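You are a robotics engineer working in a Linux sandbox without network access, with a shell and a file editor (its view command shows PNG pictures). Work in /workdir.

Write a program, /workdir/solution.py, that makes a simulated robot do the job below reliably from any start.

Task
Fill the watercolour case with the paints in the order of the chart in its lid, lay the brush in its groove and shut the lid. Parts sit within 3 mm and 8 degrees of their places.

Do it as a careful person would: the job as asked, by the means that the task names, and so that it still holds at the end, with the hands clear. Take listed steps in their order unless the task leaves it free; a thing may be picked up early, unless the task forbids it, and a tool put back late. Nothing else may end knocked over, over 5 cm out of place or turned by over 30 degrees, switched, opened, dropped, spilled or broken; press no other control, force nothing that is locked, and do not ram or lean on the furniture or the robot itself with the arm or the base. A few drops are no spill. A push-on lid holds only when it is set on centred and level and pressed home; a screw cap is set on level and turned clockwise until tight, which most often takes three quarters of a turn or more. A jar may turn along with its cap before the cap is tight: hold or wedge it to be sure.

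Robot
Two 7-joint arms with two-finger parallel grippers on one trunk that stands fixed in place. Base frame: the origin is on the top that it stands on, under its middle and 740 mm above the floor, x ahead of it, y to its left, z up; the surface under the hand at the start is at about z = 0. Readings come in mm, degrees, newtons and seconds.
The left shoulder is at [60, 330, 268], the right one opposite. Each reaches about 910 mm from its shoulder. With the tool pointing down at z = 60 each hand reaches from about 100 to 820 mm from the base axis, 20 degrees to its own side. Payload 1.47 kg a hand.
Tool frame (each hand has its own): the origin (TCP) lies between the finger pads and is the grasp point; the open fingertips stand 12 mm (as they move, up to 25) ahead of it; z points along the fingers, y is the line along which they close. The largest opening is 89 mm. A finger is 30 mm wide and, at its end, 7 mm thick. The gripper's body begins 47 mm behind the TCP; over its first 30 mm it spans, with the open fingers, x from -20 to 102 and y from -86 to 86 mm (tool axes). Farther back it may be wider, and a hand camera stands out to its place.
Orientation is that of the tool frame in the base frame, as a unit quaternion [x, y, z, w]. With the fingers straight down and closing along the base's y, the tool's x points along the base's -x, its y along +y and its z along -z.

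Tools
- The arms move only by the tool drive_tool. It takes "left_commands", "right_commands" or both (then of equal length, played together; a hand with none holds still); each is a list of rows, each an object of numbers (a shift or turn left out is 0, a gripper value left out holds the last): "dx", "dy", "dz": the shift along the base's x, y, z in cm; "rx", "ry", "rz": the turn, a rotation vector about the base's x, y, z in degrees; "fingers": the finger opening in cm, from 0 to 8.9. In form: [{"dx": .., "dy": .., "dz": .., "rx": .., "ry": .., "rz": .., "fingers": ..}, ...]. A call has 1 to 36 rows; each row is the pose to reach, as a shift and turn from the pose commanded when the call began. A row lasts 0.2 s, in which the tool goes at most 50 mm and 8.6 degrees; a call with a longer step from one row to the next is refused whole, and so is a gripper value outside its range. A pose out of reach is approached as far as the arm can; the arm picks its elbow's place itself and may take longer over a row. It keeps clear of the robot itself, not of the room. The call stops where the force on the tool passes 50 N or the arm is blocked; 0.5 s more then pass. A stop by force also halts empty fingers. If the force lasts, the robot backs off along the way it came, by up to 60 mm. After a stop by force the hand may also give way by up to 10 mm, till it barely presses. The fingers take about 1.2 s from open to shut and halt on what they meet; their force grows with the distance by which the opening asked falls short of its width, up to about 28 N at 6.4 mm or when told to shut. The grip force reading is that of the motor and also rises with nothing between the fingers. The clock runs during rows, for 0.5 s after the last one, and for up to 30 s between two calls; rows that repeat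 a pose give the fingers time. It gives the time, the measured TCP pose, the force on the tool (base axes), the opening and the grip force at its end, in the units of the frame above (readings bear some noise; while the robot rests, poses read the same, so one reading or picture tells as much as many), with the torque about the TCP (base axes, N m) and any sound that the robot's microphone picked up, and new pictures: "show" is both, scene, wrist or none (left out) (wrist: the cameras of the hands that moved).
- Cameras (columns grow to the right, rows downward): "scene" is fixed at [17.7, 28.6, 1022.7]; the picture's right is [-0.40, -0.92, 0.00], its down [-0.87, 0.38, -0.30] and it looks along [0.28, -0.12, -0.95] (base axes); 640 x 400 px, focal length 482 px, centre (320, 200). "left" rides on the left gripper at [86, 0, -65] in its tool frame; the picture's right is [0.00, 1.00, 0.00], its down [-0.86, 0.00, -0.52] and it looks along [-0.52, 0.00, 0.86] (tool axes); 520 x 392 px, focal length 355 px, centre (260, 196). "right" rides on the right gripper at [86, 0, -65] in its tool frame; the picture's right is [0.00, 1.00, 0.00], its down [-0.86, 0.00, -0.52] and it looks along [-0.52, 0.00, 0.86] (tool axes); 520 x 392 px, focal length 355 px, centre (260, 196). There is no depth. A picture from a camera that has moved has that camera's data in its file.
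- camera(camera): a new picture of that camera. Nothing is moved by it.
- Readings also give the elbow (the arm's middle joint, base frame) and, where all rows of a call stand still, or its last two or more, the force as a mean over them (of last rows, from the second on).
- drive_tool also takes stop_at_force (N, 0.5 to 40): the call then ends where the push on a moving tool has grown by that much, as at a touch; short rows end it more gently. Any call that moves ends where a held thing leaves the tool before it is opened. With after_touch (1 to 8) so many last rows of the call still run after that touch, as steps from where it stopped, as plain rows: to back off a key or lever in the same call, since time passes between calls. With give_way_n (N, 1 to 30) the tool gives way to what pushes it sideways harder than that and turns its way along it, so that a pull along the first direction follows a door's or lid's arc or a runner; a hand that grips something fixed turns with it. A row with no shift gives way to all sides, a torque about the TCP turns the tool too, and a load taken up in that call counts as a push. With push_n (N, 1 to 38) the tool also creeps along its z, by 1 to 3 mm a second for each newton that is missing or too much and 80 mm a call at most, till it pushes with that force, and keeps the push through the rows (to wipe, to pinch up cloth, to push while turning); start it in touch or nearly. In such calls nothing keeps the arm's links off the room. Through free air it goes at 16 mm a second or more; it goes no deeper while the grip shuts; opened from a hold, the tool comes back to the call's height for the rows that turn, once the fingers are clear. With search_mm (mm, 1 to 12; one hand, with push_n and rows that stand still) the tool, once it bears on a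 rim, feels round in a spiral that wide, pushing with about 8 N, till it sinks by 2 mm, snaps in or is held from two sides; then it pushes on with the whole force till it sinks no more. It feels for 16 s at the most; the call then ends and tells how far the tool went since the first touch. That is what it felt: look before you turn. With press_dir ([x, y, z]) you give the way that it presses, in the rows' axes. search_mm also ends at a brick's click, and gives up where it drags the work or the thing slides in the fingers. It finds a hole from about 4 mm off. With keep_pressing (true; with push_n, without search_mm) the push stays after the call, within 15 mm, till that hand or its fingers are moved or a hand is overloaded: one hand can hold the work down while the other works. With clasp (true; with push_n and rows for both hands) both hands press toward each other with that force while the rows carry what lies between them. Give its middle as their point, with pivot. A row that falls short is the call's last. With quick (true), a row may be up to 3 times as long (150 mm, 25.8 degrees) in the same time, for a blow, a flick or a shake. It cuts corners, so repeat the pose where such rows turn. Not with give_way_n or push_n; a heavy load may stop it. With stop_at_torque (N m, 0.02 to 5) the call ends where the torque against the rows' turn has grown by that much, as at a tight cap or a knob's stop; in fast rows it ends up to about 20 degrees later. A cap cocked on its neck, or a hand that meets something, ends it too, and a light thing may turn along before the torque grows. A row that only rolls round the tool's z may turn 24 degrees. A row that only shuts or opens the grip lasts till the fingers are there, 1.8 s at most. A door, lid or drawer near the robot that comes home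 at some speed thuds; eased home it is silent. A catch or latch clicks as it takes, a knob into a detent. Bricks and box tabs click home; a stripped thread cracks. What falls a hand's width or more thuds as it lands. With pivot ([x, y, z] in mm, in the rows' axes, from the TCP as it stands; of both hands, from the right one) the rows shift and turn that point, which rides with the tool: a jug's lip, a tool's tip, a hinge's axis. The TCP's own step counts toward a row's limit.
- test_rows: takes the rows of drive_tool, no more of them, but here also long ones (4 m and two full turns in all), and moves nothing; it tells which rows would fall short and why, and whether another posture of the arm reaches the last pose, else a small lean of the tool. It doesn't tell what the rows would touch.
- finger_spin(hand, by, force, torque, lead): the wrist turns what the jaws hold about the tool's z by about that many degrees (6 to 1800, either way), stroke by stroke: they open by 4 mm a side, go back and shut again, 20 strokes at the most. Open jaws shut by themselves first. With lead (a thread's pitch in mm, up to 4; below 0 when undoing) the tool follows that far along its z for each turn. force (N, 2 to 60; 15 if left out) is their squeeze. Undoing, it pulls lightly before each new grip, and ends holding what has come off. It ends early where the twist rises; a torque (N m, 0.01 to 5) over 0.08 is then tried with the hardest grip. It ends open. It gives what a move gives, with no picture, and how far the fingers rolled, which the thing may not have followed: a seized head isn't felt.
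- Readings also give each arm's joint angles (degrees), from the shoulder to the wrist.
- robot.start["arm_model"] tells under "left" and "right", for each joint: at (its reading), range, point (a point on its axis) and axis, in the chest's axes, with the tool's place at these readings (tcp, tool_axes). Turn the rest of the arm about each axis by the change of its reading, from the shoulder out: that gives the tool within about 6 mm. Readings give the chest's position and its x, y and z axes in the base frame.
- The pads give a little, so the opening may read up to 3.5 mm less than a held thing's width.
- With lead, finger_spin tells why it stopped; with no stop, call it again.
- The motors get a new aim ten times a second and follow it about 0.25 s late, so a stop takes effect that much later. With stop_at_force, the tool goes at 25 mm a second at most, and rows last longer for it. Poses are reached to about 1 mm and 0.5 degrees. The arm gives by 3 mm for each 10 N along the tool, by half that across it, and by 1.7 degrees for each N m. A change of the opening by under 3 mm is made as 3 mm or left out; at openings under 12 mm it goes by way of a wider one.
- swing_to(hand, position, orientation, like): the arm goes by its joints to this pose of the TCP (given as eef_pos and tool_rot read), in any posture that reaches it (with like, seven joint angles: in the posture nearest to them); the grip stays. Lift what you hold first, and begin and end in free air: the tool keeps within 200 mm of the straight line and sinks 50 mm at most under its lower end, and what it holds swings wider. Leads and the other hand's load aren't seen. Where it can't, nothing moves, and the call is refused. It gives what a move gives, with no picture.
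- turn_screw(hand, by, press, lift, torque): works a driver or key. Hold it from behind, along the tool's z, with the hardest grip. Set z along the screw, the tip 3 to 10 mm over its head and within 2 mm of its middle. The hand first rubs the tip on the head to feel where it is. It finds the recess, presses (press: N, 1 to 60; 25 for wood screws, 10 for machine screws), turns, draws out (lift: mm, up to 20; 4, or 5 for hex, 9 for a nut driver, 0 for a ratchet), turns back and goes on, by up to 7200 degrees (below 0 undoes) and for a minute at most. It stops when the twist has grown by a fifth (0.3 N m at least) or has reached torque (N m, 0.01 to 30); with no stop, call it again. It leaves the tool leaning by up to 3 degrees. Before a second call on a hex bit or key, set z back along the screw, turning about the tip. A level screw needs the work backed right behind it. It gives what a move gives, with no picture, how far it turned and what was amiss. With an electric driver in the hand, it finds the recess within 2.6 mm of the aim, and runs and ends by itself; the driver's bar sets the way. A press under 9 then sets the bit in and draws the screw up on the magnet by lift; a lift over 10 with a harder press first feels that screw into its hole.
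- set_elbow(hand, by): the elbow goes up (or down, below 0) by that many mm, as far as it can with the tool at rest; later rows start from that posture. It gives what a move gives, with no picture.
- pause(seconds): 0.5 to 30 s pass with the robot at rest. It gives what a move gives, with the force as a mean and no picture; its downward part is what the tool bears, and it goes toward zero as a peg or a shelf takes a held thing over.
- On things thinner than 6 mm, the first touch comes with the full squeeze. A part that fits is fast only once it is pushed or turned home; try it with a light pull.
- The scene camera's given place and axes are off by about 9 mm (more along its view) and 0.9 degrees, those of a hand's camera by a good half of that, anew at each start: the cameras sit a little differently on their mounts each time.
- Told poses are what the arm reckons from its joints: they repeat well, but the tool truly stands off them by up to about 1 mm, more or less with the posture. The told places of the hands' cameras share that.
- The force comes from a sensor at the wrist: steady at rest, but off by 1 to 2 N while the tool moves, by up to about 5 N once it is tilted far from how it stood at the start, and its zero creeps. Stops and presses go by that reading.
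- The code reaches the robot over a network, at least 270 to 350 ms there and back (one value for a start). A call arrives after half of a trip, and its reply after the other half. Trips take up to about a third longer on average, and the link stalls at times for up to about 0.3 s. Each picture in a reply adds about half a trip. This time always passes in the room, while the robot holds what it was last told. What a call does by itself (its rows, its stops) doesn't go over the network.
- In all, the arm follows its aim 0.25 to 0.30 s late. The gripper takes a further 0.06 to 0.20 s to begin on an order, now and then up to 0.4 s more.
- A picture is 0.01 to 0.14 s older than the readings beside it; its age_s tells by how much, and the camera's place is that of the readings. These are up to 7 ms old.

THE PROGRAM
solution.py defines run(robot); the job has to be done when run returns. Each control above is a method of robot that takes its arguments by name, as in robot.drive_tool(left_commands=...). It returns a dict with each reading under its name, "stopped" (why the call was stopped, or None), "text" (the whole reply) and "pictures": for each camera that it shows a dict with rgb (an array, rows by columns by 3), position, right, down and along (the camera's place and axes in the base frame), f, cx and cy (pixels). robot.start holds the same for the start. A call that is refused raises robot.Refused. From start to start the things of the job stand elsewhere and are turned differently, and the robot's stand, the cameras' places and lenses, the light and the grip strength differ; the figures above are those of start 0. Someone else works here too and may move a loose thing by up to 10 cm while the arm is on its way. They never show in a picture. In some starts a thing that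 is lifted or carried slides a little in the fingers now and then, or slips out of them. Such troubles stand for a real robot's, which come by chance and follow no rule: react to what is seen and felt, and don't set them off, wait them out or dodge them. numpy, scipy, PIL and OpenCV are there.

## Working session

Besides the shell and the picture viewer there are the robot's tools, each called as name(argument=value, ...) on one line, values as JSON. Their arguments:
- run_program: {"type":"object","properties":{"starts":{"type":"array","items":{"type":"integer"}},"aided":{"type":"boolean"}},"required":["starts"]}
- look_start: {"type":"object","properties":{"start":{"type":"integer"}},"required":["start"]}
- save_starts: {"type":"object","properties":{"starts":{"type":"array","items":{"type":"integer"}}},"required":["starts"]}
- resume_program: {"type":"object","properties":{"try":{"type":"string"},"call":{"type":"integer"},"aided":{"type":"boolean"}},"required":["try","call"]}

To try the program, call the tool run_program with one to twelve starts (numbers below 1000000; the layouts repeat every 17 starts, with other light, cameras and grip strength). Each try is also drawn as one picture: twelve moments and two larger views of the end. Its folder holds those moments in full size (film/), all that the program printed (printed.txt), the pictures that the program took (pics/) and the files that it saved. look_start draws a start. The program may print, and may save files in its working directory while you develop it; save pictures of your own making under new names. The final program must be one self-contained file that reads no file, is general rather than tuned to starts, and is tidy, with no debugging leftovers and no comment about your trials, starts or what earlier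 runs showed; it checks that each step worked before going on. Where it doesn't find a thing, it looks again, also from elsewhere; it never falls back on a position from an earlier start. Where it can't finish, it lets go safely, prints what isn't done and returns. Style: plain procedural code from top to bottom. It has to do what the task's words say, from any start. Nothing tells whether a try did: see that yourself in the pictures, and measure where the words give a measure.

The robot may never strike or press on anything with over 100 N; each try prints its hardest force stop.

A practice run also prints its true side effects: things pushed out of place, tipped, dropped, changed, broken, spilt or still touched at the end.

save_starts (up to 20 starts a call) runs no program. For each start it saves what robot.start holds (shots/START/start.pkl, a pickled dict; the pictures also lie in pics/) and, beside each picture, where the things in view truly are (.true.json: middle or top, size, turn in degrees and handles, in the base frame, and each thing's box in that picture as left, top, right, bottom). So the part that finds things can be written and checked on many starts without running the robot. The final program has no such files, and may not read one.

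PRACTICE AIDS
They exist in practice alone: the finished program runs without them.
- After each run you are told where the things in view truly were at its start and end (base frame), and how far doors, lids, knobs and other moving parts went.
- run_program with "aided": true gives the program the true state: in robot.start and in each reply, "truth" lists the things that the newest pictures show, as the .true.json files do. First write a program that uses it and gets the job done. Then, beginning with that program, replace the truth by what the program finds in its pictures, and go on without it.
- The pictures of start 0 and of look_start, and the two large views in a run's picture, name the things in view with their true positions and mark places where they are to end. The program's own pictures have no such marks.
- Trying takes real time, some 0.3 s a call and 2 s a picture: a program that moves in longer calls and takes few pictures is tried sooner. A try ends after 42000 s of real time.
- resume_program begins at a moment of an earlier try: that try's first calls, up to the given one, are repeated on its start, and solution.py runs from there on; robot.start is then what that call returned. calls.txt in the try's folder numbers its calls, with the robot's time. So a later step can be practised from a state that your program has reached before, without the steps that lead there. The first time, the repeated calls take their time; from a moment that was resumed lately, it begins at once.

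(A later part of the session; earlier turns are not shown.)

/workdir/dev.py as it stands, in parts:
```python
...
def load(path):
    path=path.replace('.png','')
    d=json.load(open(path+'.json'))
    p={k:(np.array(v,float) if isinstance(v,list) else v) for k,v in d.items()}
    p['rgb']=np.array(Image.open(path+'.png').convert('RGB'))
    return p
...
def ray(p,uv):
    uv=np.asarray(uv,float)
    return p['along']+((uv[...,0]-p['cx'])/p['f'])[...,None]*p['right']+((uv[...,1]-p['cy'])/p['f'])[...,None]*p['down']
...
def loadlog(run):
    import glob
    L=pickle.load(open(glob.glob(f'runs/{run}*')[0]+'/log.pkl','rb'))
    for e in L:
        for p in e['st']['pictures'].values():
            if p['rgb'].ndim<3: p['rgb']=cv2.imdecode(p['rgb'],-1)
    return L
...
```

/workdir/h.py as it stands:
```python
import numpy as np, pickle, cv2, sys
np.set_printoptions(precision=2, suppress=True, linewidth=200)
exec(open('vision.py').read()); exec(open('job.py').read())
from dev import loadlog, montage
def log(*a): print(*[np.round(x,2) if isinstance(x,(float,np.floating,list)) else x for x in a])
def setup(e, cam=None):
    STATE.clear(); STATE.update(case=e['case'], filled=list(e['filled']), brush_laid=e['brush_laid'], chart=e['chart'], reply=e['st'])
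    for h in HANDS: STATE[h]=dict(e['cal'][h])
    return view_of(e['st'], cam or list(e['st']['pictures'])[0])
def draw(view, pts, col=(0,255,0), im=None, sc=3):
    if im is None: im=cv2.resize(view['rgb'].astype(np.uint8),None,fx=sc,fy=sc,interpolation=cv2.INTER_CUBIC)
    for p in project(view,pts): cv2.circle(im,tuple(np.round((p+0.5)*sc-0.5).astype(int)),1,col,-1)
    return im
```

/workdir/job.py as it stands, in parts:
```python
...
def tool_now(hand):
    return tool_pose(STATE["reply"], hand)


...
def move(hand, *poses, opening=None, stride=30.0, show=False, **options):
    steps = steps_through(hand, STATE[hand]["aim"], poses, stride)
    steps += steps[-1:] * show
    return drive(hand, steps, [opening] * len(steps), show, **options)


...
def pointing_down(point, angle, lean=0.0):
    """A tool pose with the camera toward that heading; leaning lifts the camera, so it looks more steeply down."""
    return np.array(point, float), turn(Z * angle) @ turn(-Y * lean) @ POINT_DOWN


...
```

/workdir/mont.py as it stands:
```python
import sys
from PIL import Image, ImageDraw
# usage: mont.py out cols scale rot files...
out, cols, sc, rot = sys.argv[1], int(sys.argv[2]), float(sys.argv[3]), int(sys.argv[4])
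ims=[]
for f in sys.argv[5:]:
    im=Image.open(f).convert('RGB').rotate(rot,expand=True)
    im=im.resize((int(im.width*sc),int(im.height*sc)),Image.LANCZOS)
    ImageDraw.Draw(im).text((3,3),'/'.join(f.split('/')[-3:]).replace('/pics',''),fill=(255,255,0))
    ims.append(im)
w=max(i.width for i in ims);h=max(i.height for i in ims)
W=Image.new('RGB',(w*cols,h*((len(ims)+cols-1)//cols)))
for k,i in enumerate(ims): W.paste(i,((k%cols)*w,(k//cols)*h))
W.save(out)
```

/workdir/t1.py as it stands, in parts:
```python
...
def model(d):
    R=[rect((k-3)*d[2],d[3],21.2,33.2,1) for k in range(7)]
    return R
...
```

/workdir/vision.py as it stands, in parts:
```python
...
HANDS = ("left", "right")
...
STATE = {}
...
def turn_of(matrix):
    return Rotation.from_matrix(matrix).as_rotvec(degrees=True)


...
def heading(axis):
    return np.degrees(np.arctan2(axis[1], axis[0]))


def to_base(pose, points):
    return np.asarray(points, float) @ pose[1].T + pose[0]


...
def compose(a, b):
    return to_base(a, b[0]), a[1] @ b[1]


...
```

View /workdir/runs/006_start13/film.png

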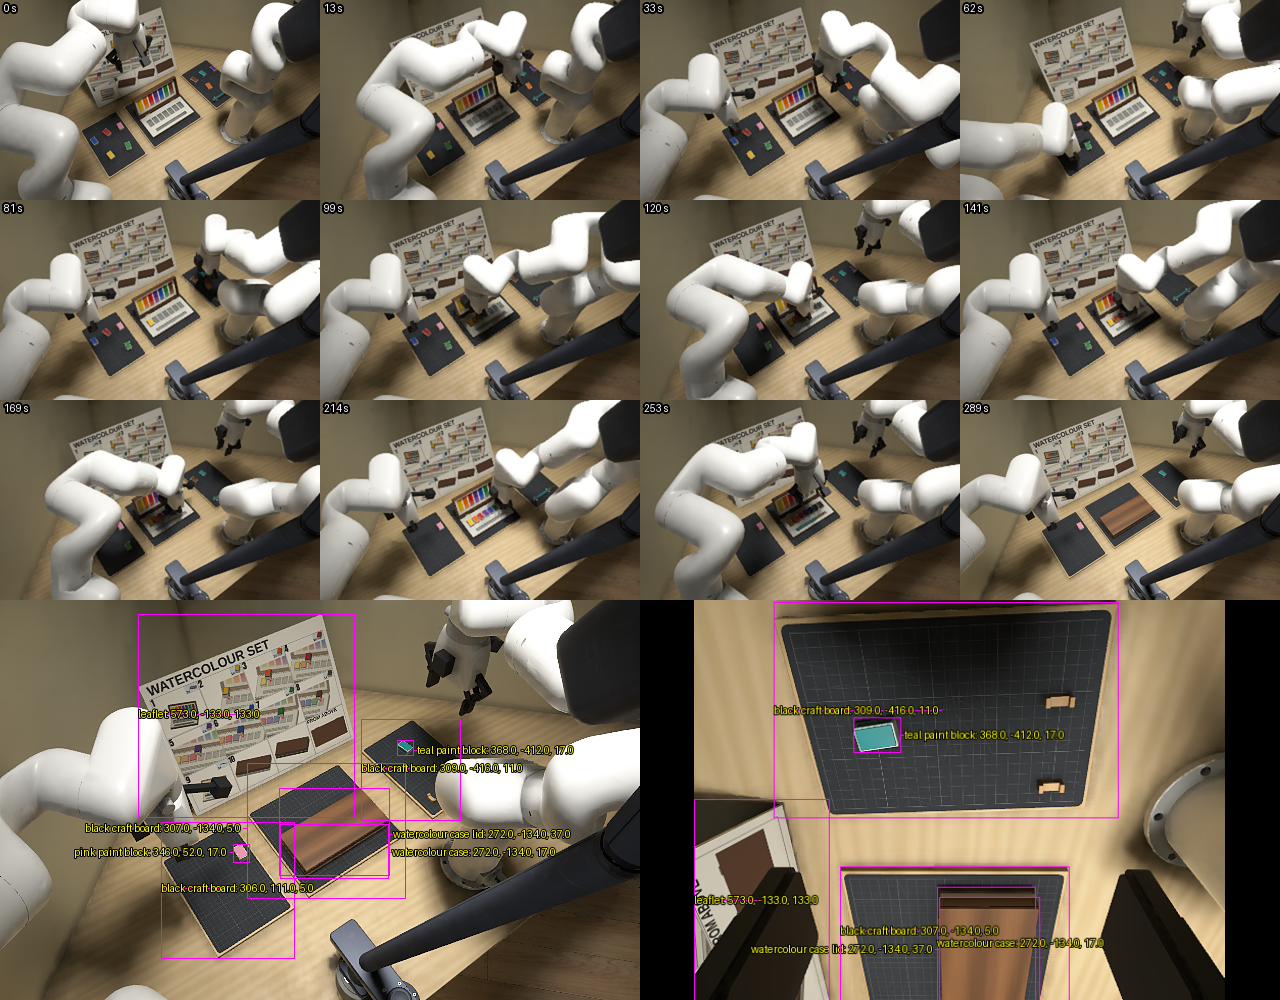

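```bash
cd /workdir; cat vision.py job.py > solution.py; cat >> solution.py <<'E'

def log(*a): pass
def run(robot):
    STATE.update(robot=robot, reply=robot.start)
    for hand in HANDS:
        STATE[hand] = {"aim": tool_now(hand)}
    move("right", pointing_down((250, -600, 300), -140))
    move("left", pointing_down((400, -50, 330), -100))
    for p, ang, lean in (((400, -50, 380), -70, -45), ((400, 50, 380), -60, -50), ((420, 150, 350), -45, -50), ((380, 200, 350), -45, -60), ((380, 200, 420), -30, -65)):
        move("left", pointing_down(p, ang, lean), show=True)
        print(STATE["reply"]["left_joint angles"], STATE["reply"]["left_elbow"], STATE["reply"]["left_eef_pos"], STATE["reply"]["stopped"])
E
cat > kin.py <<'E'
import numpy as np, pickle
from scipy.spatial.transform import Rotation
def turn(v): return Rotation.from_rotvec(v, degrees=True).as_matrix()
def fk(model, q, chest=np.array([0,0,267.7])):
    R=np.eye(3); t=np.zeros(3); pts=[]; axs=[]
    for p,a,d in zip(np.array(model['point']),np.array(model['axis']),np.array(q)-model['at']):
        pts.append(R@p+t+chest); axs.append(R@a)
        S=turn(a*d); t=t+R@(p-S@p); R=R@S
    return (R@model['tcp']+t+chest, R@np.array(model['tool_axes']).T), np.array(pts), np.array(axs)
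E
cat > t14.py <<'E'
from kin import *
from dev import loadlog
np.set_printoptions(precision=0,suppress=True,linewidth=200)
for run,k in (('006_start13',13),('006_start0',0)):
    m=pickle.load(open(f'shots/{k}/start.pkl','rb'))['arm_model']
    print(run)
    for e in loadlog(run):
        st=e['st']; q=st['left_joint angles']
        tool,pts,axs=fk(m['left'],q)
        top=pts[2]
        print(e['n'],np.array(q),np.array(st['left_eef_pos']),'top',top,'y-x %.0f'%(top[1]-top[0]),'elb %.0f'%(pts[3][1]-pts[3][0])) if 'left' in st['pictures'] or e['n']>110 else None
E
python3 t14.py; tail -5 runs/006_start13/calls.txt | cut -c1-200
```

```text
006_start13
2 [  50.    5.   16.   98.   10.   82. -116.] [ 226. -126.  302.] top [ 77. 310. 560.] y-x 233 elb 163
3 [  53.    5.   19.  116.   -2.   59. -107.] [ 212. -133.  200.] top [ 75. 309. 560.] y-x 234 elb 169
4 [  45.   15.   16.  103.   14.   72. -124.] [ 253. -133.  200.] top [115. 275. 550.] y-x 161 elb 92
5 [ 64.  20.   7.  93.  -2.  67. -20.] [ 261. -204.  220.] top [104. 241. 544.] y-x 138 elb 75
6 [ 62.  14.   7. 112.  -2.  55. -21.] [ 252. -154.  160.] top [ 92. 270. 553.] y-x 177 elb 112
16 [  74.  -27.  -32.  140.   -6.   73. -132.] [288. 120. 218.] top [ 23. 460. 528.] y-x 437 elb 369
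20 [ 44. -41.  -8. 169.  -7.  52. -42.] [253. 186. 124.] top [-77. 463. 490.] y-x 540 elb 485
21 [ 48. -23.  -6. 168.  -4.  35. -38.] [256. 145.  74.] top [-16. 415. 538.] y-x 430 elb 362
25 [ 56.  11.   4. 132.  -2.  37. -29.] [284. -57.  70.] top [ 91. 284. 555.] y-x 192 elb 122
29 [ 56.   7.   5. 132.  -1.  41. -29.] [283. -56.  96.] top [ 81. 300. 558.] y-x 219 elb 148
42 [ 42. -17.  -9. 153.  -4.  44. -40.] [342. 150. 123.] top [ -3. 387. 548.] y-x 390 elb 320
43 [ 44.  -3.  -7. 150.  -1.  34. -38.] [352. 110.  73.] top [ 49. 341. 560.] y-x 292 elb 219
47 [ 58.  18.   6. 122.  -4.  40. -24.] [ 282. -109.   69.] top [109. 253. 546.] y-x 144 elb 77
51 [ 56.  14.   7. 122.  -2.  43. -25.] [ 283. -109.   96.] top [101. 269. 551.] y-x 168 elb 100
64 [ 38. -23. -16. 158.  -9.  45. -55.] [344. 210. 123.] top [-31. 401. 537.] y-x 432 elb 369
65 [ 42. -10. -13. 157.  -4.  33. -52.] [346. 170.  74.] top [ 21. 365. 556.] y-x 343 elb 273
69 [ 61.  25.   5. 111.  -4.  44. -22.] [ 283. -161.   70.] top [121. 221. 533.] y-x 100 elb 37
73 [ 60.  22.   6. 111.  -3.  47. -22.] [ 283. -160.   97.] top [115. 235. 539.] y-x 119 elb 55
74 [ 50. -25.  -2. 160.  -1.  46. -54.] [260. 110. 125.] top [-21. 426. 533.] y-x 446 elb 379
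75 [ 52. -11.   1. 158.   1.  33. -49.] [252.  70.  74.] top [ 25. 376. 555.] y-x 351 elb 279
79 [ 62.  29.   5. 104.  -4.  47. -21.] [ 284. -186.   70.] top [128. 204. 523.] y-x 76 elb 16
83 [ 62.  26.   6. 104.  -4.  50. -21.] [ 283. -186.   98.] top [122. 216. 530.] y-x 94 elb 33
108 [  68.   13.   -5.  107.   13.   66. -124.] [ 257. -135.  188.] top [ 85. 269. 553.] y-x 184 elb 115
109 [ 72.   6.  -8. 120.   9.  44. -32.] [ 272. -149.  189.] top [ 69. 303. 559.] y-x 234 elb 164
118 [ 85.  13. -18. 118.   5.  49. -26.] [ 244. -134.  128.] top [ 66. 263. 553.] y-x 197 elb 130
006_start0
2 [  44.    3.   19.  101.   10.   82. -119.] [ 242. -104.  303.] top [ 70. 320. 560.] y-x 250 elb 180
3 [  47.    5.   22.  116.   -2.   60. -108.] [ 243. -119.  200.] top [ 78. 311. 560.] y-x 233 elb 165
4 [  39.   16.   19.  103.   13.   73. -124.] [ 283. -118.  200.] top [121. 281. 550.] y-x 160 elb 90
5 [ 58.  20.   9.  93.  -3.  67. -20.] [ 297. -187.  220.] top [112. 247. 544.] y-x 135 elb 70
6 [ 56.  13.   9. 112.  -2.  55. -21.] [ 284. -137.  160.] top [ 98. 274. 553.] y-x 176 elb 109
13 [  66.  -24.  -30.  138.   -5.   73. -139.] [316. 141. 218.] top [ 10. 440. 535.] y-x 430 elb 362
17 [ 36. -37. -12. 167.  -9.  50. -51.] [288. 221. 123.] top [-84. 435. 501.] y-x 519 elb 464
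18 [ 41. -22. -10. 167.  -6.  34. -47.] [292. 182.  74.] top [-22. 400. 540.] y-x 421 elb 355
22 [ 52.  10.   4. 134.  -2.  37. -29.] [308. -37.  70.] top [ 92. 289. 556.] y-x 196 elb 125
26 [ 51.   6.   5. 133.  -1.  40. -30.] [308. -36.  96.] top [ 81. 304. 559.] y-x 223 elb 151
39 [ 37. -14. -12. 150.  -4.  44. -48.] [378. 186. 122.] top [  4. 372. 552.] y-x 368 elb 300
40 [ 39.  -1. -10. 148.  -1.  34. -46.] [387. 145.  73.] top [ 54. 335. 561.] y-x 280 elb 209
44 [ 54.  17.   5. 123.  -3.  40. -26.] [310. -88.  70.] top [110. 259. 548.] y-x 149 elb 80
48 [ 53.  14.   6. 124.  -2.  42. -27.] [311. -88.  96.] top [101. 275. 553.] y-x 174 elb 104
64 [ 34. -19. -20. 154.  -9.  44. -62.] [378. 247. 123.] top [-19. 384. 545.] y-x 403 elb 343
65 [ 38.  -7. -18. 154.  -4.  33. -60.] [381. 206.  73.] top [ 32. 353. 559.] y-x 321 elb 254
69 [ 58.  25.   4. 112.  -3.  44. -23.] [ 314. -140.   70.] top [125. 226. 534.] y-x 101 elb 37
73 [ 56.  21.   6. 112.  -2.  46. -23.] [ 313. -140.   96.] top [119. 242. 541.] y-x 123 elb 57
74 [ 44. -25.  -6. 160.  -4.  45. -61.] [295. 146. 124.] top [-29. 416. 533.] y-x 446 elb 379
75 [ 47. -12.  -3. 159.  -1.  33. -57.] [287. 106.  73.] top [ 19. 374. 554.] y-x 355 elb 283
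79 [ 59.  28.   4. 106.  -4.  46. -22.] [ 315. -166.   70.] top [131. 212. 526.] y-x 80 elb 18
83 [ 58.  25.   5. 106.  -3.  48. -22.] [ 315. -166.   96.] top [126. 224. 533.] y-x 98 elb 34
108 [  64.   12.   -6.  108.   12.   67. -127.] [ 286. -114.  188.] top [ 88. 273. 554.] y-x 186 elb 115
109 [ 68.   5.  -8. 121.  10.  44. -36.] [ 301. -129.  189.] top [ 69. 307. 560.] y-x 238 elb 167
118 [ 81.  12. -17. 120.   5.  48. -25.] [ 273. -116.  127.] top [ 70. 268. 554.] y-x 199 elb 130
116 279.1 s drive_tool
117 283.1 s drive_tool
118 284.6 s drive_tool
119 288.2 s drive_tool
120 289.2 s drive_tool
```

run_program(starts=[13], aided=true)

```text
start 13: the program ran to its end; ended at 15 s after 7 calls; force stops 0; side effects: none; picture: runs/017_start13/film.png
truly, at the start (base frame, mm): watercolour case middle [272.0, -134.0, 17.0], turned -90.0 degrees; yellow paint block middle [256.0, 146.0, 17.0], turned -84.0 degrees; orange paint block middle [293.0, -386.0, 17.0], turned -100.0 degrees; red paint block middle [351.0, 111.0, 17.0], turned -76.0 degrees; purple paint block middle [362.0, -474.0, 17.0], turned -91.0 degrees; blue paint block middle [346.0, 171.0, 17.0], turned -85.0 degrees; green paint block middle [251.0, 71.0, 17.0], turned -102.0 degrees; brown paint block middle [361.0, -355.0, 17.0], turned -74.0 degrees; travel brush middle [223.0, -420.0, 23.0], turned -88.0 degrees; watercolour case lid middle [353.0, -134.0, 68.0], turned to 112.0 degrees (shut 0.0, open 112.0); leaflet middle [573.0, -133.0, 133.0], turned -92.0 degrees; pink paint block middle [346.0, 52.0, 17.0], turned -93.0 degrees; black craft board middle [307.0, -134.0, 5.0], turned -90.0 degrees; black craft board middle [306.0, 111.0, 5.0], turned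 -90.0 degrees; black craft board middle [309.0, -416.0, 11.0], turned -87.0 degrees; teal paint block middle [368.0, -412.0, 17.0], turned -81.0 degrees
truly, at the end (base frame, mm): watercolour case middle [272.0, -134.0, 17.0], turned -90.0 degrees; yellow paint block middle [256.0, 146.0, 17.0], turned -84.0 degrees; orange paint block middle [293.0, -386.0, 17.0], turned -100.0 degrees; red paint block middle [351.0, 111.0, 17.0], turned -76.0 degrees; purple paint block middle [362.0, -474.0, 17.0], turned -91.0 degrees; blue paint block middle [346.0, 171.0, 17.0], turned -85.0 degrees; green paint block middle [251.0, 71.0, 17.0], turned -102.0 degrees; brown paint block middle [361.0, -355.0, 17.0], turned -74.0 degrees; travel brush middle [223.0, -420.0, 23.0], turned -88.0 degrees; black craft board middle [309.0, -416.0, 11.0], turned -87.0 degrees; teal paint block middle [368.0, -412.0, 17.0], turned -81.0 degrees; black craft board middle [306.0, 111.0, 5.0], turned -90.0 degrees; pink paint block middle [346.0, 52.0, 17.0], turned -93.0 degrees
truly, parts that move: watercolour case lid turns from 0 (shut) to 112 (open) degrees: 112 at the start, 112 to 112 on the way, 112 at the end
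[56.8, 48.0, -5.1, 23.5, -13.7, 135.7, -34.2] [202.1, 121.1, 425.2] [399.4, -47.6, 363.6] None
[59.4, 49.1, -21.8, 23.5, -4.2, 139.7, -36.6] [206.0, 122.0, 423.0] [398.5, -22.6, 366.7] None
[50.7, 31.5, -27.2, 62.8, -6.0, 135.6, -26.4] [201.0, 196.0, 494.0] [419.9, 150.8, 350.3] None
[53.1, 23.5, -26.8, 79.3, -12.9, 135.8, -27.0] [174.9, 216.9, 517.9] [379.9, 199.5, 349.6] None
[46.1, 34.9, -33.2, 55.0, -8.2, 157.1, -29.3] [221.9, 202.8, 483.0] [380.4, 200.5, 419.6] None
```

```bash
cd /workdir; ls runs/017_start13/pics; python3 mont.py v/m.png 3 1.0 0 runs/017_start13/pics/00[3-9]_left.png
```

```text
000_left.json
000_left.png
000_right.json
000_right.png
000_scene.json
000_scene.png
003_left.json
003_left.png
005_left.json
005_left.png
006_left.json
006_left.png
007_left.json
007_left.png
009_left.json
009_left.png
```

View /workdir/v/m.png

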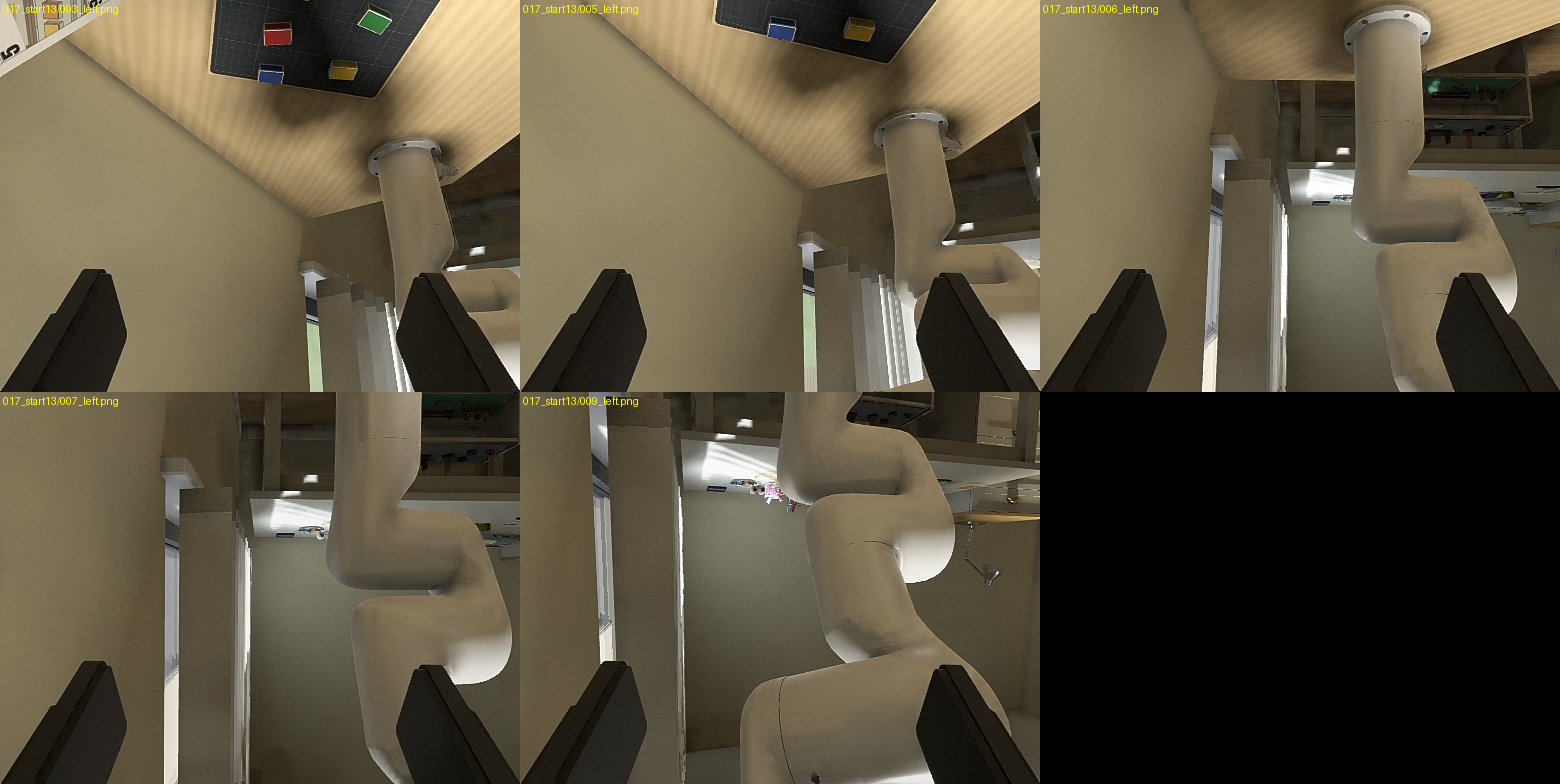

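```bash
cd /workdir; cat > t13.py <<'E'
from dev import *
from kin import *
np.set_printoptions(precision=0,suppress=True)
P=[load(f'runs/017_start13/pics/00{k}_left') for k in (3,5,6,7)]
for uvs in ([(316,280),(295,251),(185,160),(180,97)],[(349,278),(326,250),(230,159),(233,95)]):
    A=np.zeros((3,3));b=np.zeros(3)
    for p,uv in zip(P,uvs):
        r=ray(p,uv); r/=np.linalg.norm(r); M=np.eye(3)-np.outer(r,r); A+=M;b+=M@p['position']
    x=np.linalg.solve(A,b); print(x,'x+y',x[0]+x[1])
m=pickle.load(open(f'shots/13/start.pkl','rb'))['arm_model']
E
python3 t13.py; grep -h "" runs/01[0-5]_start13/printed.txt | grep -v hardest | cut -c1-220 | head -40
```

```text
[138. 624. 158.] x+y 761.8197768104448
[ 96. 544. 168.] x+y 640.3499441625496
t: 290.0
left_eef_pos: [244.4, -134.5, 127.2]
left_tool_rot: [-0.706, 0.708, 0.002, -0.001]
left_force: [-0.2, -0.1, -0.5]
left_mean force: [-0.24, -0.06, -0.51]
left_wrist_torque: [0.01, -0.02, 0.0]
left_width: 20.0
left_grip_force: 0.1
left_joint angles: [85.1, 13.3, -17.6, 118.5, 5.5, 49.0, -25.8]
left_elbow: [86.0, 215.2, 542.1]
right_eef_pos: [301.4, -435.0, 229.6]
right_tool_rot: [-0.705, 0.709, 0.001, -0.001]
right_force: [-0.4, 0.1, 0.3]
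right_mean force: [-0.56, 0.1, 0.33]
right_wrist_torque: [-0.03, -0.08, 0.0]
right_width: 88.8
right_grip_force: 0.1
right_joint angles: [-33.2, -43.3, 8.1, 152.4, 5.8, 70.8, 61.1]
right_elbow: [-73.2, -234.0, 517.0]
chest position: [0.2, 0.0, 268.1]
chest axes: [[1.0, 0.0, 0.0], [0.0, 1.0, 0.0], [0.0, 0.0, 1.0]]
t: 293.5
left_eef_pos: [302.7, 165.3, 229.6]
left_tool_rot: [-0.707, 0.707, -0.002, 0.001]
left_force: [-0.1, 0.3, -0.4]
left_mean force: [-0.01, 0.22, -0.36]
left_wrist_torque: [-0.05, 0.0, 0.0]
left_width: 20.0
left_grip_force: 0.0
left_joint angles: [67.9, -41.3, -28.2, 147.8, -19.4, 70.8, -37.5]
left_elbow: [22.9, 486.0, 519.0]
right_eef_pos: [301.5, -435.0, 229.6]
right_tool_rot: [-0.705, 0.709, 0.001, -0.001]
right_force: [-0.4, 0.1, 0.4]
right_mean force: [-0.54, 0.12, 0.36]
right_wrist_torque: [-0.02, -0.07, -0.01]
right_width: 88.8
right_grip_force: 0.0
right_joint angles: [-33.2, -43.3, 8.1, 152.4, 5.8, 70.8, 61.1]
right_elbow: [-73.2, -234.0, 517.0]
```

```bash
cd /workdir; cat runs/017_start13/pics/003_left.json; cat vision.py job.py > solution.py; cat >> solution.py <<'E'

def log(*a): pass
def run(robot):
    STATE.update(robot=robot, reply=robot.start)
    for hand in HANDS:
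        STATE[hand] = {"aim": tool_now(hand)}
    def say(h):
        r = STATE["reply"]; print(r["t"], r[h+"_joint angles"], r[h+"_elbow"], r[h+"_eef_pos"], r[h+"_tool_rot"], r["stopped"])
    def up(h, by=100):
        STATE["reply"] = robot.set_elbow(hand=h, by=by); print("elbow", end=" "); say(h)
        print([l for l in STATE["reply"]["text"].split("\n") if not l.startswith(("left_", "right_", "chest", "t:"))])
    move("right", pointing_down((330, -500, 300), -140)); say("right"); up("right")
    move("right", STATE["right"]["aim"]); say("right")
    move("left", pointing_down((300, -110, 200), -180)); say("left"); up("left")
    move("left", pointing_down((300, -110, 200), -90)); say("left"); up("left")
    move("left", pointing_down((330, 150, 200), -90)); say("left"); up("left")
    move("left", pointing_down((330, 150, 200), -150)); say("left"); up("left")
    move("left", STATE["left"]["aim"]); say("left")
    move("left", pointing_down((300, 0, 120), -90)); say("left"); up("left")
    move("left", pointing_down((300, 0, 120), 0)); say("left"); up("left", 20); up("left", 20)
    c = robot.camera(camera="left"); print(c.keys(), c["text"])
E
```

```text
{"position": [419.7, -154.4, 375.4], "right": [-0.9825, -0.1861, 0.0009], "down": [-0.0871, 0.4641, 0.8815], "along": [-0.1645, 0.866, -0.4722], "f": 355.2, "cx": 260.0, "cy": 196.0, "age_s": 0.038}
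```

run_program(starts=[0], aided=true)

```text
start 0: the program ran to its end; ended at 32 s after 18 calls; force stops 0; side effects: none; picture: runs/018_start0/film.png
truly, at the start (base frame, mm): watercolour case middle [301.0, -115.0, 17.0], turned -87.0 degrees; yellow paint block middle [292.0, 181.0, 17.0], turned -84.0 degrees; orange paint block middle [325.0, -336.0, 17.0], turned -101.0 degrees; red paint block middle [387.0, 146.0, 17.0], turned -76.0 degrees; purple paint block middle [391.0, -426.0, 17.0], turned -92.0 degrees; blue paint block middle [381.0, 206.0, 17.0], turned -85.0 degrees; green paint block middle [286.0, 106.0, 17.0], turned -102.0 degrees; brown paint block middle [394.0, -306.0, 17.0], turned -76.0 degrees; travel brush middle [255.0, -368.0, 23.0], turned -90.0 degrees; watercolour case lid middle [382.0, -110.0, 68.0], turned to 112.0 degrees (shut 0.0, open 112.0); leaflet middle [607.0, -99.0, 133.0], turned -90.0 degrees; pink paint block middle [381.0, 87.0, 17.0], turned -93.0 degrees; black craft board middle [336.0, -113.0, 5.0], turned -87.0 degrees; black craft board middle [342.0, 146.0, 5.0], turned -90.0 degrees; teal paint block middle [399.0, -364.0, 17.0], turned -82.0 degrees; black craft board middle [340.0, -366.0, 11.0], turned -89.0 degrees
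truly, at the end (base frame, mm): watercolour case middle [301.0, -115.0, 17.0], turned -87.0 degrees; yellow paint block middle [292.0, 181.0, 17.0], turned -84.0 degrees; orange paint block middle [325.0, -336.0, 17.0], turned -101.0 degrees; purple paint block middle [391.0, -426.0, 17.0], turned -92.0 degrees; green paint block middle [286.0, 106.0, 17.0], turned -102.0 degrees; brown paint block middle [394.0, -306.0, 17.0], turned -76.0 degrees; travel brush middle [255.0, -368.0, 23.0], turned -90.0 degrees; watercolour case lid middle [382.0, -110.0, 68.0], turned to 112.0 degrees (shut 0.0, open 112.0); pink paint block middle [381.0, 87.0, 17.0], turned -93.0 degrees; black craft board middle [336.0, -113.0, 5.0], turned -87.0 degrees; black craft board middle [342.0, 146.0, 5.0], turned -90.0 degrees; leaflet middle [607.0, -99.0, 133.0], turned -90.0 degrees; teal paint block middle [399.0, -364.0, 17.0], turned -82.0 degrees; black craft board middle [340.0, -366.0, 11.0], turned -89.0 degrees
truly, parts that move: watercolour case lid turns from 0 (shut) to 112 (open) degrees: 112 at the start, 112 to 112 on the way, 112 at the end
, 5.5, 77.7, 102.2] [-12.0, -245.0, 544.0] [330.1, -500.1, 299.8] [-0.343, 0.939, 0.0, 0.001] None
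['right hand out of reach, approached as far as the arm can: row 1']
4.2 [-45.1, -32.0, 10.0, 133.9, 5.5, 77.7, 102.2] [-12.0, -245.0, 544.0] [330.1, -500.1, 299.8] [-0.343, 0.939, 0.0, 0.001] None
6.6 [45.1, 7.7, 17.0, 112.8, -2.7, 59.9, -116.6] [112.0, 256.1, 552.1] [300.2, -109.4, 199.7] [0.0, 1.0, 0.001, 0.001] None
elbow 7.8 [45.1, 7.7, 17.0, 112.7, -2.6, 59.9, -116.8] [112.0, 256.1, 552.1] [300.7, -109.4, 200.1] [0.0, 1.0, 0.0, 0.0] None
['left hand out of reach, approached as far as the arm can: row 1']
11.3 [49.0, 7.6, 13.0, 112.6, -1.9, 60.1, -26.9] [110.0, 255.0, 552.1] [299.9, -109.8, 200.2] [0.709, -0.705, -0.001, 0.0] None
elbow 12.5 [49.0, 7.7, 13.0, 112.6, -1.9, 60.1, -27.1] [110.0, 255.0, 552.1] [299.9, -109.8, 200.1] [0.708, -0.706, -0.001, 0.0] None
['left hand out of reach, approached as far as the arm can: row 1']
15.3 [39.1, -27.2, -5.0, 147.4, -2.6, 59.7, -54.1] [-4.9, 389.0, 552.9] [329.6, 150.1, 200.1] [0.707, -0.707, 0.001, 0.001] None
elbow 16.6 [39.1, -27.1, -5.0, 147.3, -2.6, 59.7, -54.0] [-4.9, 388.1, 553.1] [329.9, 149.8, 200.2] [0.707, -0.707, 0.0, 0.0] None
['left hand out of reach, approached as far as the arm can: row 1']
19.3 [49.8, -28.0, -14.8, 147.3, -8.0, 60.0, -109.3] [9.9, 410.0, 550.7] [329.5, 149.7, 199.9] [-0.26, 0.966, -0.001, 0.0] None
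elbow 20.5 [49.8, -28.1, -14.8, 147.2, -8.0, 60.2, -109.3] [10.0, 410.1, 550.4] [329.7, 149.6, 200.7] [-0.26, 0.966, -0.001, 0.0] None
['left hand out of reach, approached as far as the arm can: row 1']
21.6 [49.8, -28.1, -14.8, 147.2, -8.0, 60.2, -109.3] [10.0, 410.1, 550.4] [329.7, 149.6, 200.7] [-0.26, 0.966, -0.001, 0.0] None
24.1 [50.5, -2.1, 3.6, 138.7, -0.1, 43.6, -35.9] [83.9, 295.9, 562.9] [300.1, -0.7, 120.1] [-0.707, 0.707, 0.002, 0.002] None
elbow 25.3 [50.5, -2.3, 3.5, 138.9, 0.0, 43.5, -36.1] [82.8, 297.1, 563.0] [299.7, -0.2, 120.1] [-0.706, 0.708, 0.001, 0.002] None
['left hand out of reach, approached as far as the arm can: row 1']
28.8 [47.0, -2.4, 7.1, 139.1, 0.1, 43.2, 53.9] [82.0, 295.8, 563.2] [300.1, 0.1, 119.9] [1.0, -0.001, 0.002, 0.0] None
elbow 30.0 [47.0, -2.4, 7.0, 139.1, 0.1, 43.2, 53.7] [82.9, 295.9, 563.1] [300.2, 0.2, 119.9] [1.0, -0.002, 0.002, 0.0] None
[]
elbow 31.2 [47.0, -2.4, 7.0, 139.1, 0.1, 43.2, 53.7] [82.9, 295.9, 563.1] [300.2, 0.2, 119.9] [1.0, -0.002, 0.002, 0.0] None
[]
dict_keys(['stopped', 'text', 'taken', 'truth', 'pictures']) taken
```

```bash
cd /workdir; cat > arm_part.py <<'E'


def wrap(angle):
    return (angle + 180) % 360 - 180


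def shoulder(hand):
    return STATE["chest"] + STATE[hand]["arm"]["point"][0]


def bearing(hand, point):
    return heading(point - shoulder(hand))


def arm_at(hand, joints):
    """The tool's pose at these joint angles, and each joint's point and axis."""
    arm, frame, links = STATE[hand]["arm"], (STATE["chest"], np.eye(3)), []
    for point, axis, angle in zip(arm["point"], arm["axis"], joints - arm["at"]):
        links.append((to_base(frame, point), frame[1] @ axis))
        spin = turn(axis * angle)
        frame = compose(frame, (point - spin @ point, spin))
    return compose(frame, (arm["tcp"], arm["tool_axes"].T)), links


def posture_for(hand, pose):
    """The joint angles that reach a pose with the elbow upright and no joint near its stop, or None."""
    arm, way = STATE[hand]["arm"], bearing(hand, pose[0])
    twist = wrap(heading(pose[1][:, 1]) + 90 - way)
    joints = np.array([way * arm["axis"][0, 2], 0, 0, 115, 0, 65, twist * arm["axis"][6, 2]])
    for _ in range(25):
        tool, links = arm_at(hand, joints)
        error = np.r_[(pose[0] - tool[0]) / 5, turn_of(pose[1] @ tool[1].T)]
        if np.abs(error).max() < 0.05:
            room = np.minimum(joints - arm["range"][:, 0], arm["range"][:, 1] - joints)
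            return joints if (room > [15, 15, 15, 5, 15, 15, 20]).all() and joints[3] > 35 else None
        moves = np.array([np.r_[np.radians(np.cross(axis, tool[0] - point)) / 5, axis] for point, axis in links])
        step = np.linalg.lstsq(np.delete(moves, 2, 0).T, error, rcond=1e-3)[0]
        joints = joints + np.insert(step / max(1, np.abs(step).max() / 25), 2, 0)
    return None
E
cat vision.py job.py arm_part.py > solution.py; cat >> solution.py <<'E'

def log(*a): pass
def run(robot):
    STATE.update(robot=robot, reply=robot.start, chest=np.array(robot.start["chest position"]))
    for hand in HANDS:
        STATE[hand] = {"aim": tool_now(hand), "arm": {k: np.array(v, float) for k, v in robot.start["arm_model"][hand].items()}}
    def say(h):
        r = STATE["reply"]; print(r["t"], r[h+"_joint angles"], r[h+"_elbow"], r[h+"_eef_pos"], r[h+"_tool_rot"], r["stopped"])
    def up(h, pose=None):
        pose = pose or STATE[h]["aim"]
        q = posture_for(h, pose); print("  like", np.round(q, 1))
        STATE["reply"] = robot.swing_to(hand=h, position=pose[0].tolist(), orientation=Rotation.from_matrix(pose[1]).as_quat().tolist(), like=q.tolist()); print("  swing", end=" "); say(h)
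        STATE[h]["aim"] = pose
        print([l for l in STATE["reply"]["text"].split("\n") if not l.startswith(("left_", "right_", "chest", "t:"))])
    up("right"); up("right", pointing_down((330, -500, 300), -90))
    move("right", STATE["right"]["aim"]); say("right")
    up("left", pointing_down((300, -110, 200), -180))
    move("left", pointing_down((300, -110, 200), -90)); say("left"); up("left")
    move("left", pointing_down((330, 150, 200), -90)); say("left")
    move("left", pointing_down((330, 150, 200), -150)); say("left"); up("left")
    move("left", STATE["left"]["aim"]); say("left")
    up("left", pointing_down((300, 0, 120), 0))
    move("left", pointing_down((300, 0, 110), 0)); say("left")
E
```

```text
(no output)
```

run_program(starts=[0], aided=true)

```text
start 0: the program ran to its end; ended at 27 s after 12 calls; force stops 0; side effects: none; picture: runs/019_start0/film.png
truly, at the start (base frame, mm): watercolour case middle [301.0, -115.0, 17.0], turned -87.0 degrees; yellow paint block middle [292.0, 181.0, 17.0], turned -84.0 degrees; orange paint block middle [325.0, -336.0, 17.0], turned -101.0 degrees; red paint block middle [387.0, 146.0, 17.0], turned -76.0 degrees; purple paint block middle [391.0, -426.0, 17.0], turned -92.0 degrees; blue paint block middle [381.0, 206.0, 17.0], turned -85.0 degrees; green paint block middle [286.0, 106.0, 17.0], turned -102.0 degrees; brown paint block middle [394.0, -306.0, 17.0], turned -76.0 degrees; travel brush middle [255.0, -368.0, 23.0], turned -90.0 degrees; watercolour case lid middle [382.0, -110.0, 68.0], turned to 112.0 degrees (shut 0.0, open 112.0); leaflet middle [607.0, -99.0, 133.0], turned -90.0 degrees; pink paint block middle [381.0, 87.0, 17.0], turned -93.0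 degrees; black craft board middle [336.0, -113.0, 5.0], turned -87.0 degrees; black craft board middle [342.0, 146.0, 5.0], turned -90.0 degrees; teal paint block middle [399.0, -364.0, 17.0], turned -82.0 degrees; black craft board middle [340.0, -366.0, 11.0], turned -89.0 degrees
truly, at the end (base frame, mm): watercolour case middle [301.0, -115.0, 17.0], turned -87.0 degrees; yellow paint block middle [292.0, 181.0, 17.0], turned -84.0 degrees; orange paint block middle [325.0, -336.0, 17.0], turned -101.0 degrees; red paint block middle [387.0, 146.0, 17.0], turned -76.0 degrees; purple paint block middle [391.0, -426.0, 17.0], turned -92.0 degrees; green paint block middle [286.0, 106.0, 17.0], turned -102.0 degrees; brown paint block middle [394.0, -306.0, 17.0], turned -76.0 degrees; travel brush middle [255.0, -368.0, 23.0], turned -90.0 degrees; watercolour case lid middle [382.0, -110.0, 68.0], turned to 112.0 degrees (shut 0.0, open 112.0); pink paint block middle [381.0, 87.0, 17.0], turned -93.0 degrees; black craft board middle [336.0, -113.0, 5.0], turned -87.0 degrees; black craft board middle [342.0, 146.0, 5.0], turned -90.0 degrees; leaflet middle [607.0, -99.0, 133.0], turned -90.0 degrees; teal paint block middle [399.0, -364.0, 17.0], turned -82.0 degrees; black craft board middle [340.0, -366.0, 11.0], turned -89.0 degrees
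truly, parts that move: watercolour case lid turns from 0 (shut) to 112 (open) degrees: 112 at the start, 112 to 112 on the way, 112 at the end
  like [-34.6 -20.7   0.  116.4   0.2  84.4 145.5]
  swing 1.4 [-34.8, -20.7, 0.2, 116.4, 0.1, 84.4, 145.5] [15.0, -299.1, 561.0] [364.4, -539.0, 356.7] [0.001, 1.0, 0.001, -0.001] None
[]
  like [-32.2 -31.4   0.  133.9  -0.   77.5  57.8]
  swing 4.2 [-31.7, -31.3, -0.3, 133.9, -0.2, 77.5, 58.1] [-32.1, -274.0, 546.0] [330.1, -499.8, 299.6] [0.707, -0.707, -0.001, 0.001] None
[]
5.3 [-31.8, -31.3, -0.3, 133.9, -0.2, 77.5, 58.1] [-32.1, -274.0, 546.0] [330.2, -499.8, 299.8] [-0.707, 0.708, 0.001, -0.001] None
  like [  61.4    7.4    0.   112.6    0.    59.9 -118.6]
  swing 7.0 [61.2, 7.4, 0.2, 112.7, -0.1, 59.8, -118.5] [103.0, 251.1, 552.1] [300.1, -110.1, 200.1] [0.0, 1.0, 0.0, 0.001] None
[]
10.3 [63.7, 7.6, -2.4, 112.6, 0.4, 59.9, -28.9] [102.1, 250.1, 552.0] [300.0, -110.0, 199.5] [0.708, -0.707, -0.001, 0.0] None
  like [ 61.4   7.5   0.  112.6   0.   59.9 -28.6]
  swing 11.5 [63.6, 7.6, -2.4, 112.6, 0.4, 59.9, -29.0] [102.1, 250.1, 552.0] [300.0, -110.0, 199.6] [-0.707, 0.708, 0.001, 0.0] None
[]
15.0 [48.7, -27.5, -13.7, 147.0, -7.3, 60.2, -50.0] [9.9, 406.0, 551.0] [330.2, 149.0, 200.3] [-0.707, 0.708, 0.001, 0.0] None
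18.5 [60.9, -29.9, -24.9, 147.2, -13.9, 61.1, -104.3] [27.8, 432.1, 546.0] [329.4, 150.0, 199.3] [-0.258, 0.966, 0.0, 0.001] None
  like [  33.7  -27.1    0.   147.4   -0.    59.7 -116.3]
  swing 20.1 [33.5, -27.0, 0.2, 147.4, 0.1, 59.6, -116.4] [-12.0, 377.1, 553.1] [329.8, 150.1, 199.7] [-0.259, 0.966, 0.0, 0.0] None
[]
21.2 [33.6, -27.1, 0.1, 147.4, 0.1, 59.6, -116.4] [-12.1, 378.1, 552.9] [329.7, 150.2, 199.7] [-0.259, 0.966, 0.0, 0.0] None
  like [ 54.   -2.3   0.  138.9  -0.   43.4  54. ]
  swing 25.6 [46.9, -2.3, 7.1, 138.9, 0.2, 43.3, 53.9] [82.8, 296.0, 563.1] [300.8, -0.1, 120.0] [1.0, 0.0, 0.001, -0.001] None
[]
26.8 [46.9, -1.1, 7.2, 139.6, 0.0, 41.6, 54.0] [87.0, 292.1, 562.1] [299.8, 0.3, 110.5] [1.0, 0.0, 0.001, -0.001] None
```

```bash
cd /workdir; cp job.py job_v2.py; cp vision.py vision_v2.py; sed -n 318,366p job.py; cat > t15.py <<'E'
exec(open('h.py').read()); exec(open('arm_part.py').read())
s=pickle.load(open('shots/13/start.pkl','rb'))
STATE['chest']=np.array(s['chest position'])
for h in HANDS: STATE[h]={'arm':{k:np.array(v,float) for k,v in s['arm_model'][h].items()}}
import time
t=time.time()
for r in (130,150,170,190,220,260,600,680,720):
    print(r,[None if (q:=posture_for('right',pointing_down((60+r,-330,z),-90))) is None else q[[1,3,5]].round() for z in (40,90,130,220)])
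print(time.time()-t)
a=np.array([60.9,-29.9,-24.9,147.2,-13.9,61.1,-104.3]); b=np.array([33.5,-27.0,0.2,147.4,0.1,59.6,-116.4])
for f in (0,.25,.5,.75,1): print(arm_at('left',a+f*(b-a))[0][0])
L=loadlog('006_start13')
for e in L:
    if 'right' in e['st']['pictures']: print(e['n'],np.round(e['st']['right_joint angles']),np.round(e['st']['right_eef_pos']))
E
python3 t15.py
```

```text
def paint_in(view, k):
    """The pose of the paint in this view that goes with swatch k, or None."""
    best = MATCH, None
    for paint in spot_paints(view, STATE["case"], STATE["chart"][k]):
        pose, gaps = paint["pose"], [colour_gap(paint["colour"], swatch) for swatch in STATE["chart"]]
        log("seen", k, pose[0], pose[1][2], paint["colour"], np.round(gaps, 1), paint["worth"])
        x, y, z = to_local(STATE["case"], pose[0])
        if any(np.hypot(*(WELLS[j, :2] - (x, y))) < 7 and z < 12 for j in STATE["filled"]):
            continue
        if any(j != k and apart(pose, place) < 10 and gaps[j] < gaps[k] + 1 for j, place in STATE["places"].items()):
            continue
        if gaps[k] < min(best[0], min(gaps) + 0.7):
            best = gaps[k], pose
    return best[1]


def hunt(find, near, what, aslant=False):
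    """Look round until find(view) gives a pose."""
    log("HUNT", what, near)
    for view in views_round(near, aslant):
        pose = find(view)
        if pose:
            return pose
    give_up(what + " was not found")


# ---------------------------------------------------------------- the paints into their wells

def is_upright(pose):
    return pose[1][2, 2] > 0.8


def grasps_for(pose):
    """The ways to take a paint from above, the best first: which of its axes the fingers close along, and the tool's
    pose. A paint that has tipped over is best taken with the hand leaning toward its cake, so as to right it later."""
    grasps = []
    for axis in (1, 0, 2):
        if abs(pose[1][2, axis]) < 0.6:
            first = (heading(pose[1][:, axis]) + 90) % 180 - 180
            for angle in (first, first + 180):
                to_cake = turn(Z * angle)[:, 0] @ pose[1][:, 2]
                rights = not is_upright(pose) and axis != 2 and to_cake > -0.5
                for lean in (-20, 0)[not rights:]:
                    tool = moved(pointing_down(pose[0], angle, lean), -Z * PAINT_GRIP)
                    grasps.append((not rights, axis, tool))
    return [grasp[1:] for grasp in sorted(grasps, key=lambda grasp: grasp[0])]


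130 [None, None, None, array([-81., 167.,  94.])]
150 [None, None, None, array([-75., 166.,  89.])]
170 [None, None, None, array([-69., 164.,  84.])]
190 [None, None, None, array([-63., 163.,  80.])]
220 [None, None, array([-48., 172.,  56.]), array([-54., 159.,  75.])]
260 [array([-16., 171.,  25.]), array([-29., 169.,  40.]), array([-36., 166.,  50.]), array([-44., 154.,  69.])]
600 [array([38., 95., 46.]), array([33., 94., 52.]), array([30., 92., 58.]), array([26., 84., 70.])]
680 [array([55., 66., 59.]), array([51., 64., 65.]), array([49., 61., 70.]), array([49., 46., 85.])]
720 [array([71., 37., 73.]), None, None, None]
0.08218955993652344
[329.21 150.03 199.17]
[329.43 150.4  202.58]
[329.59 150.48 203.75]
[329.78 150.32 202.76]
[330.04 150.01 199.72]
8 [-51. -82.  20. 163.  20.  98. 135.] [ 201. -368.  231.]
11 [-30. -93.  50. 152.  55. 110. 172.] [ 212. -136.  201.]
12 [-49. -68.  61. 138.  49. 111. 166.] [ 253. -135.  200.]
13 [-20. -65.  38. 155.  35.  86.  85.] [ 262. -205.  220.]
14 [-16. -64.  53. 158.  47.  79.  91.] [ 252. -154.  160.]
18 [-67. -54.  43. 148.  26.  88. 136.] [ 288. -389.  218.]
31 [-34. -46.  34. 168.  29.  57.  74.] [ 300. -347.  123.]
32 [-40. -35.  33. 172.  28.  41.  67.] [ 292. -387.   74.]
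36 [-15. -19.  68. 155.  31.  36. 116.] [283. -82.  70.]
40 [-11. -25.  62. 153.  32.  44. 114.] [283. -83.  96.]
53 [-25. -20.   6. 156.   2.  44.  70.] [ 363. -435.  122.]
54 [-28.  -9.   2. 156.   0.  33.  66.] [ 361. -475.   73.]
58 [  5. -20.  41. 163.  24.  34. 113.] [ 283. -134.   70.]
62 [  5. -26.  40. 161.  24.  42. 114.] [ 283. -134.   97.]
85 [ -3. -26.   6. 161.   4.  46.  74.] [ 352. -316.  122.]
86 [ -7. -15.   2. 162.   1.  33.  68.] [ 361. -356.   73.]
90 [ 10. -28.  22. 172.  18.  36. 105.] [ 283. -212.   69.]
94 [ 10. -34.  21. 170.  18.  43. 106.] [ 283. -212.   94.]
95 [-24. -73. -16. 177. -15.  77.  64.] [ 189. -432.  145.]
96 [-17. -50. -14. 180. -13.  50.  71.] [ 239. -416.   88.]
100 [ 92. -28. -50. 165. -35.  39. 165.] [ 241. -121.   69.]
106 [-34. -61.  57. 145.  47.  95. 175.] [ 256. -134.  188.]
```

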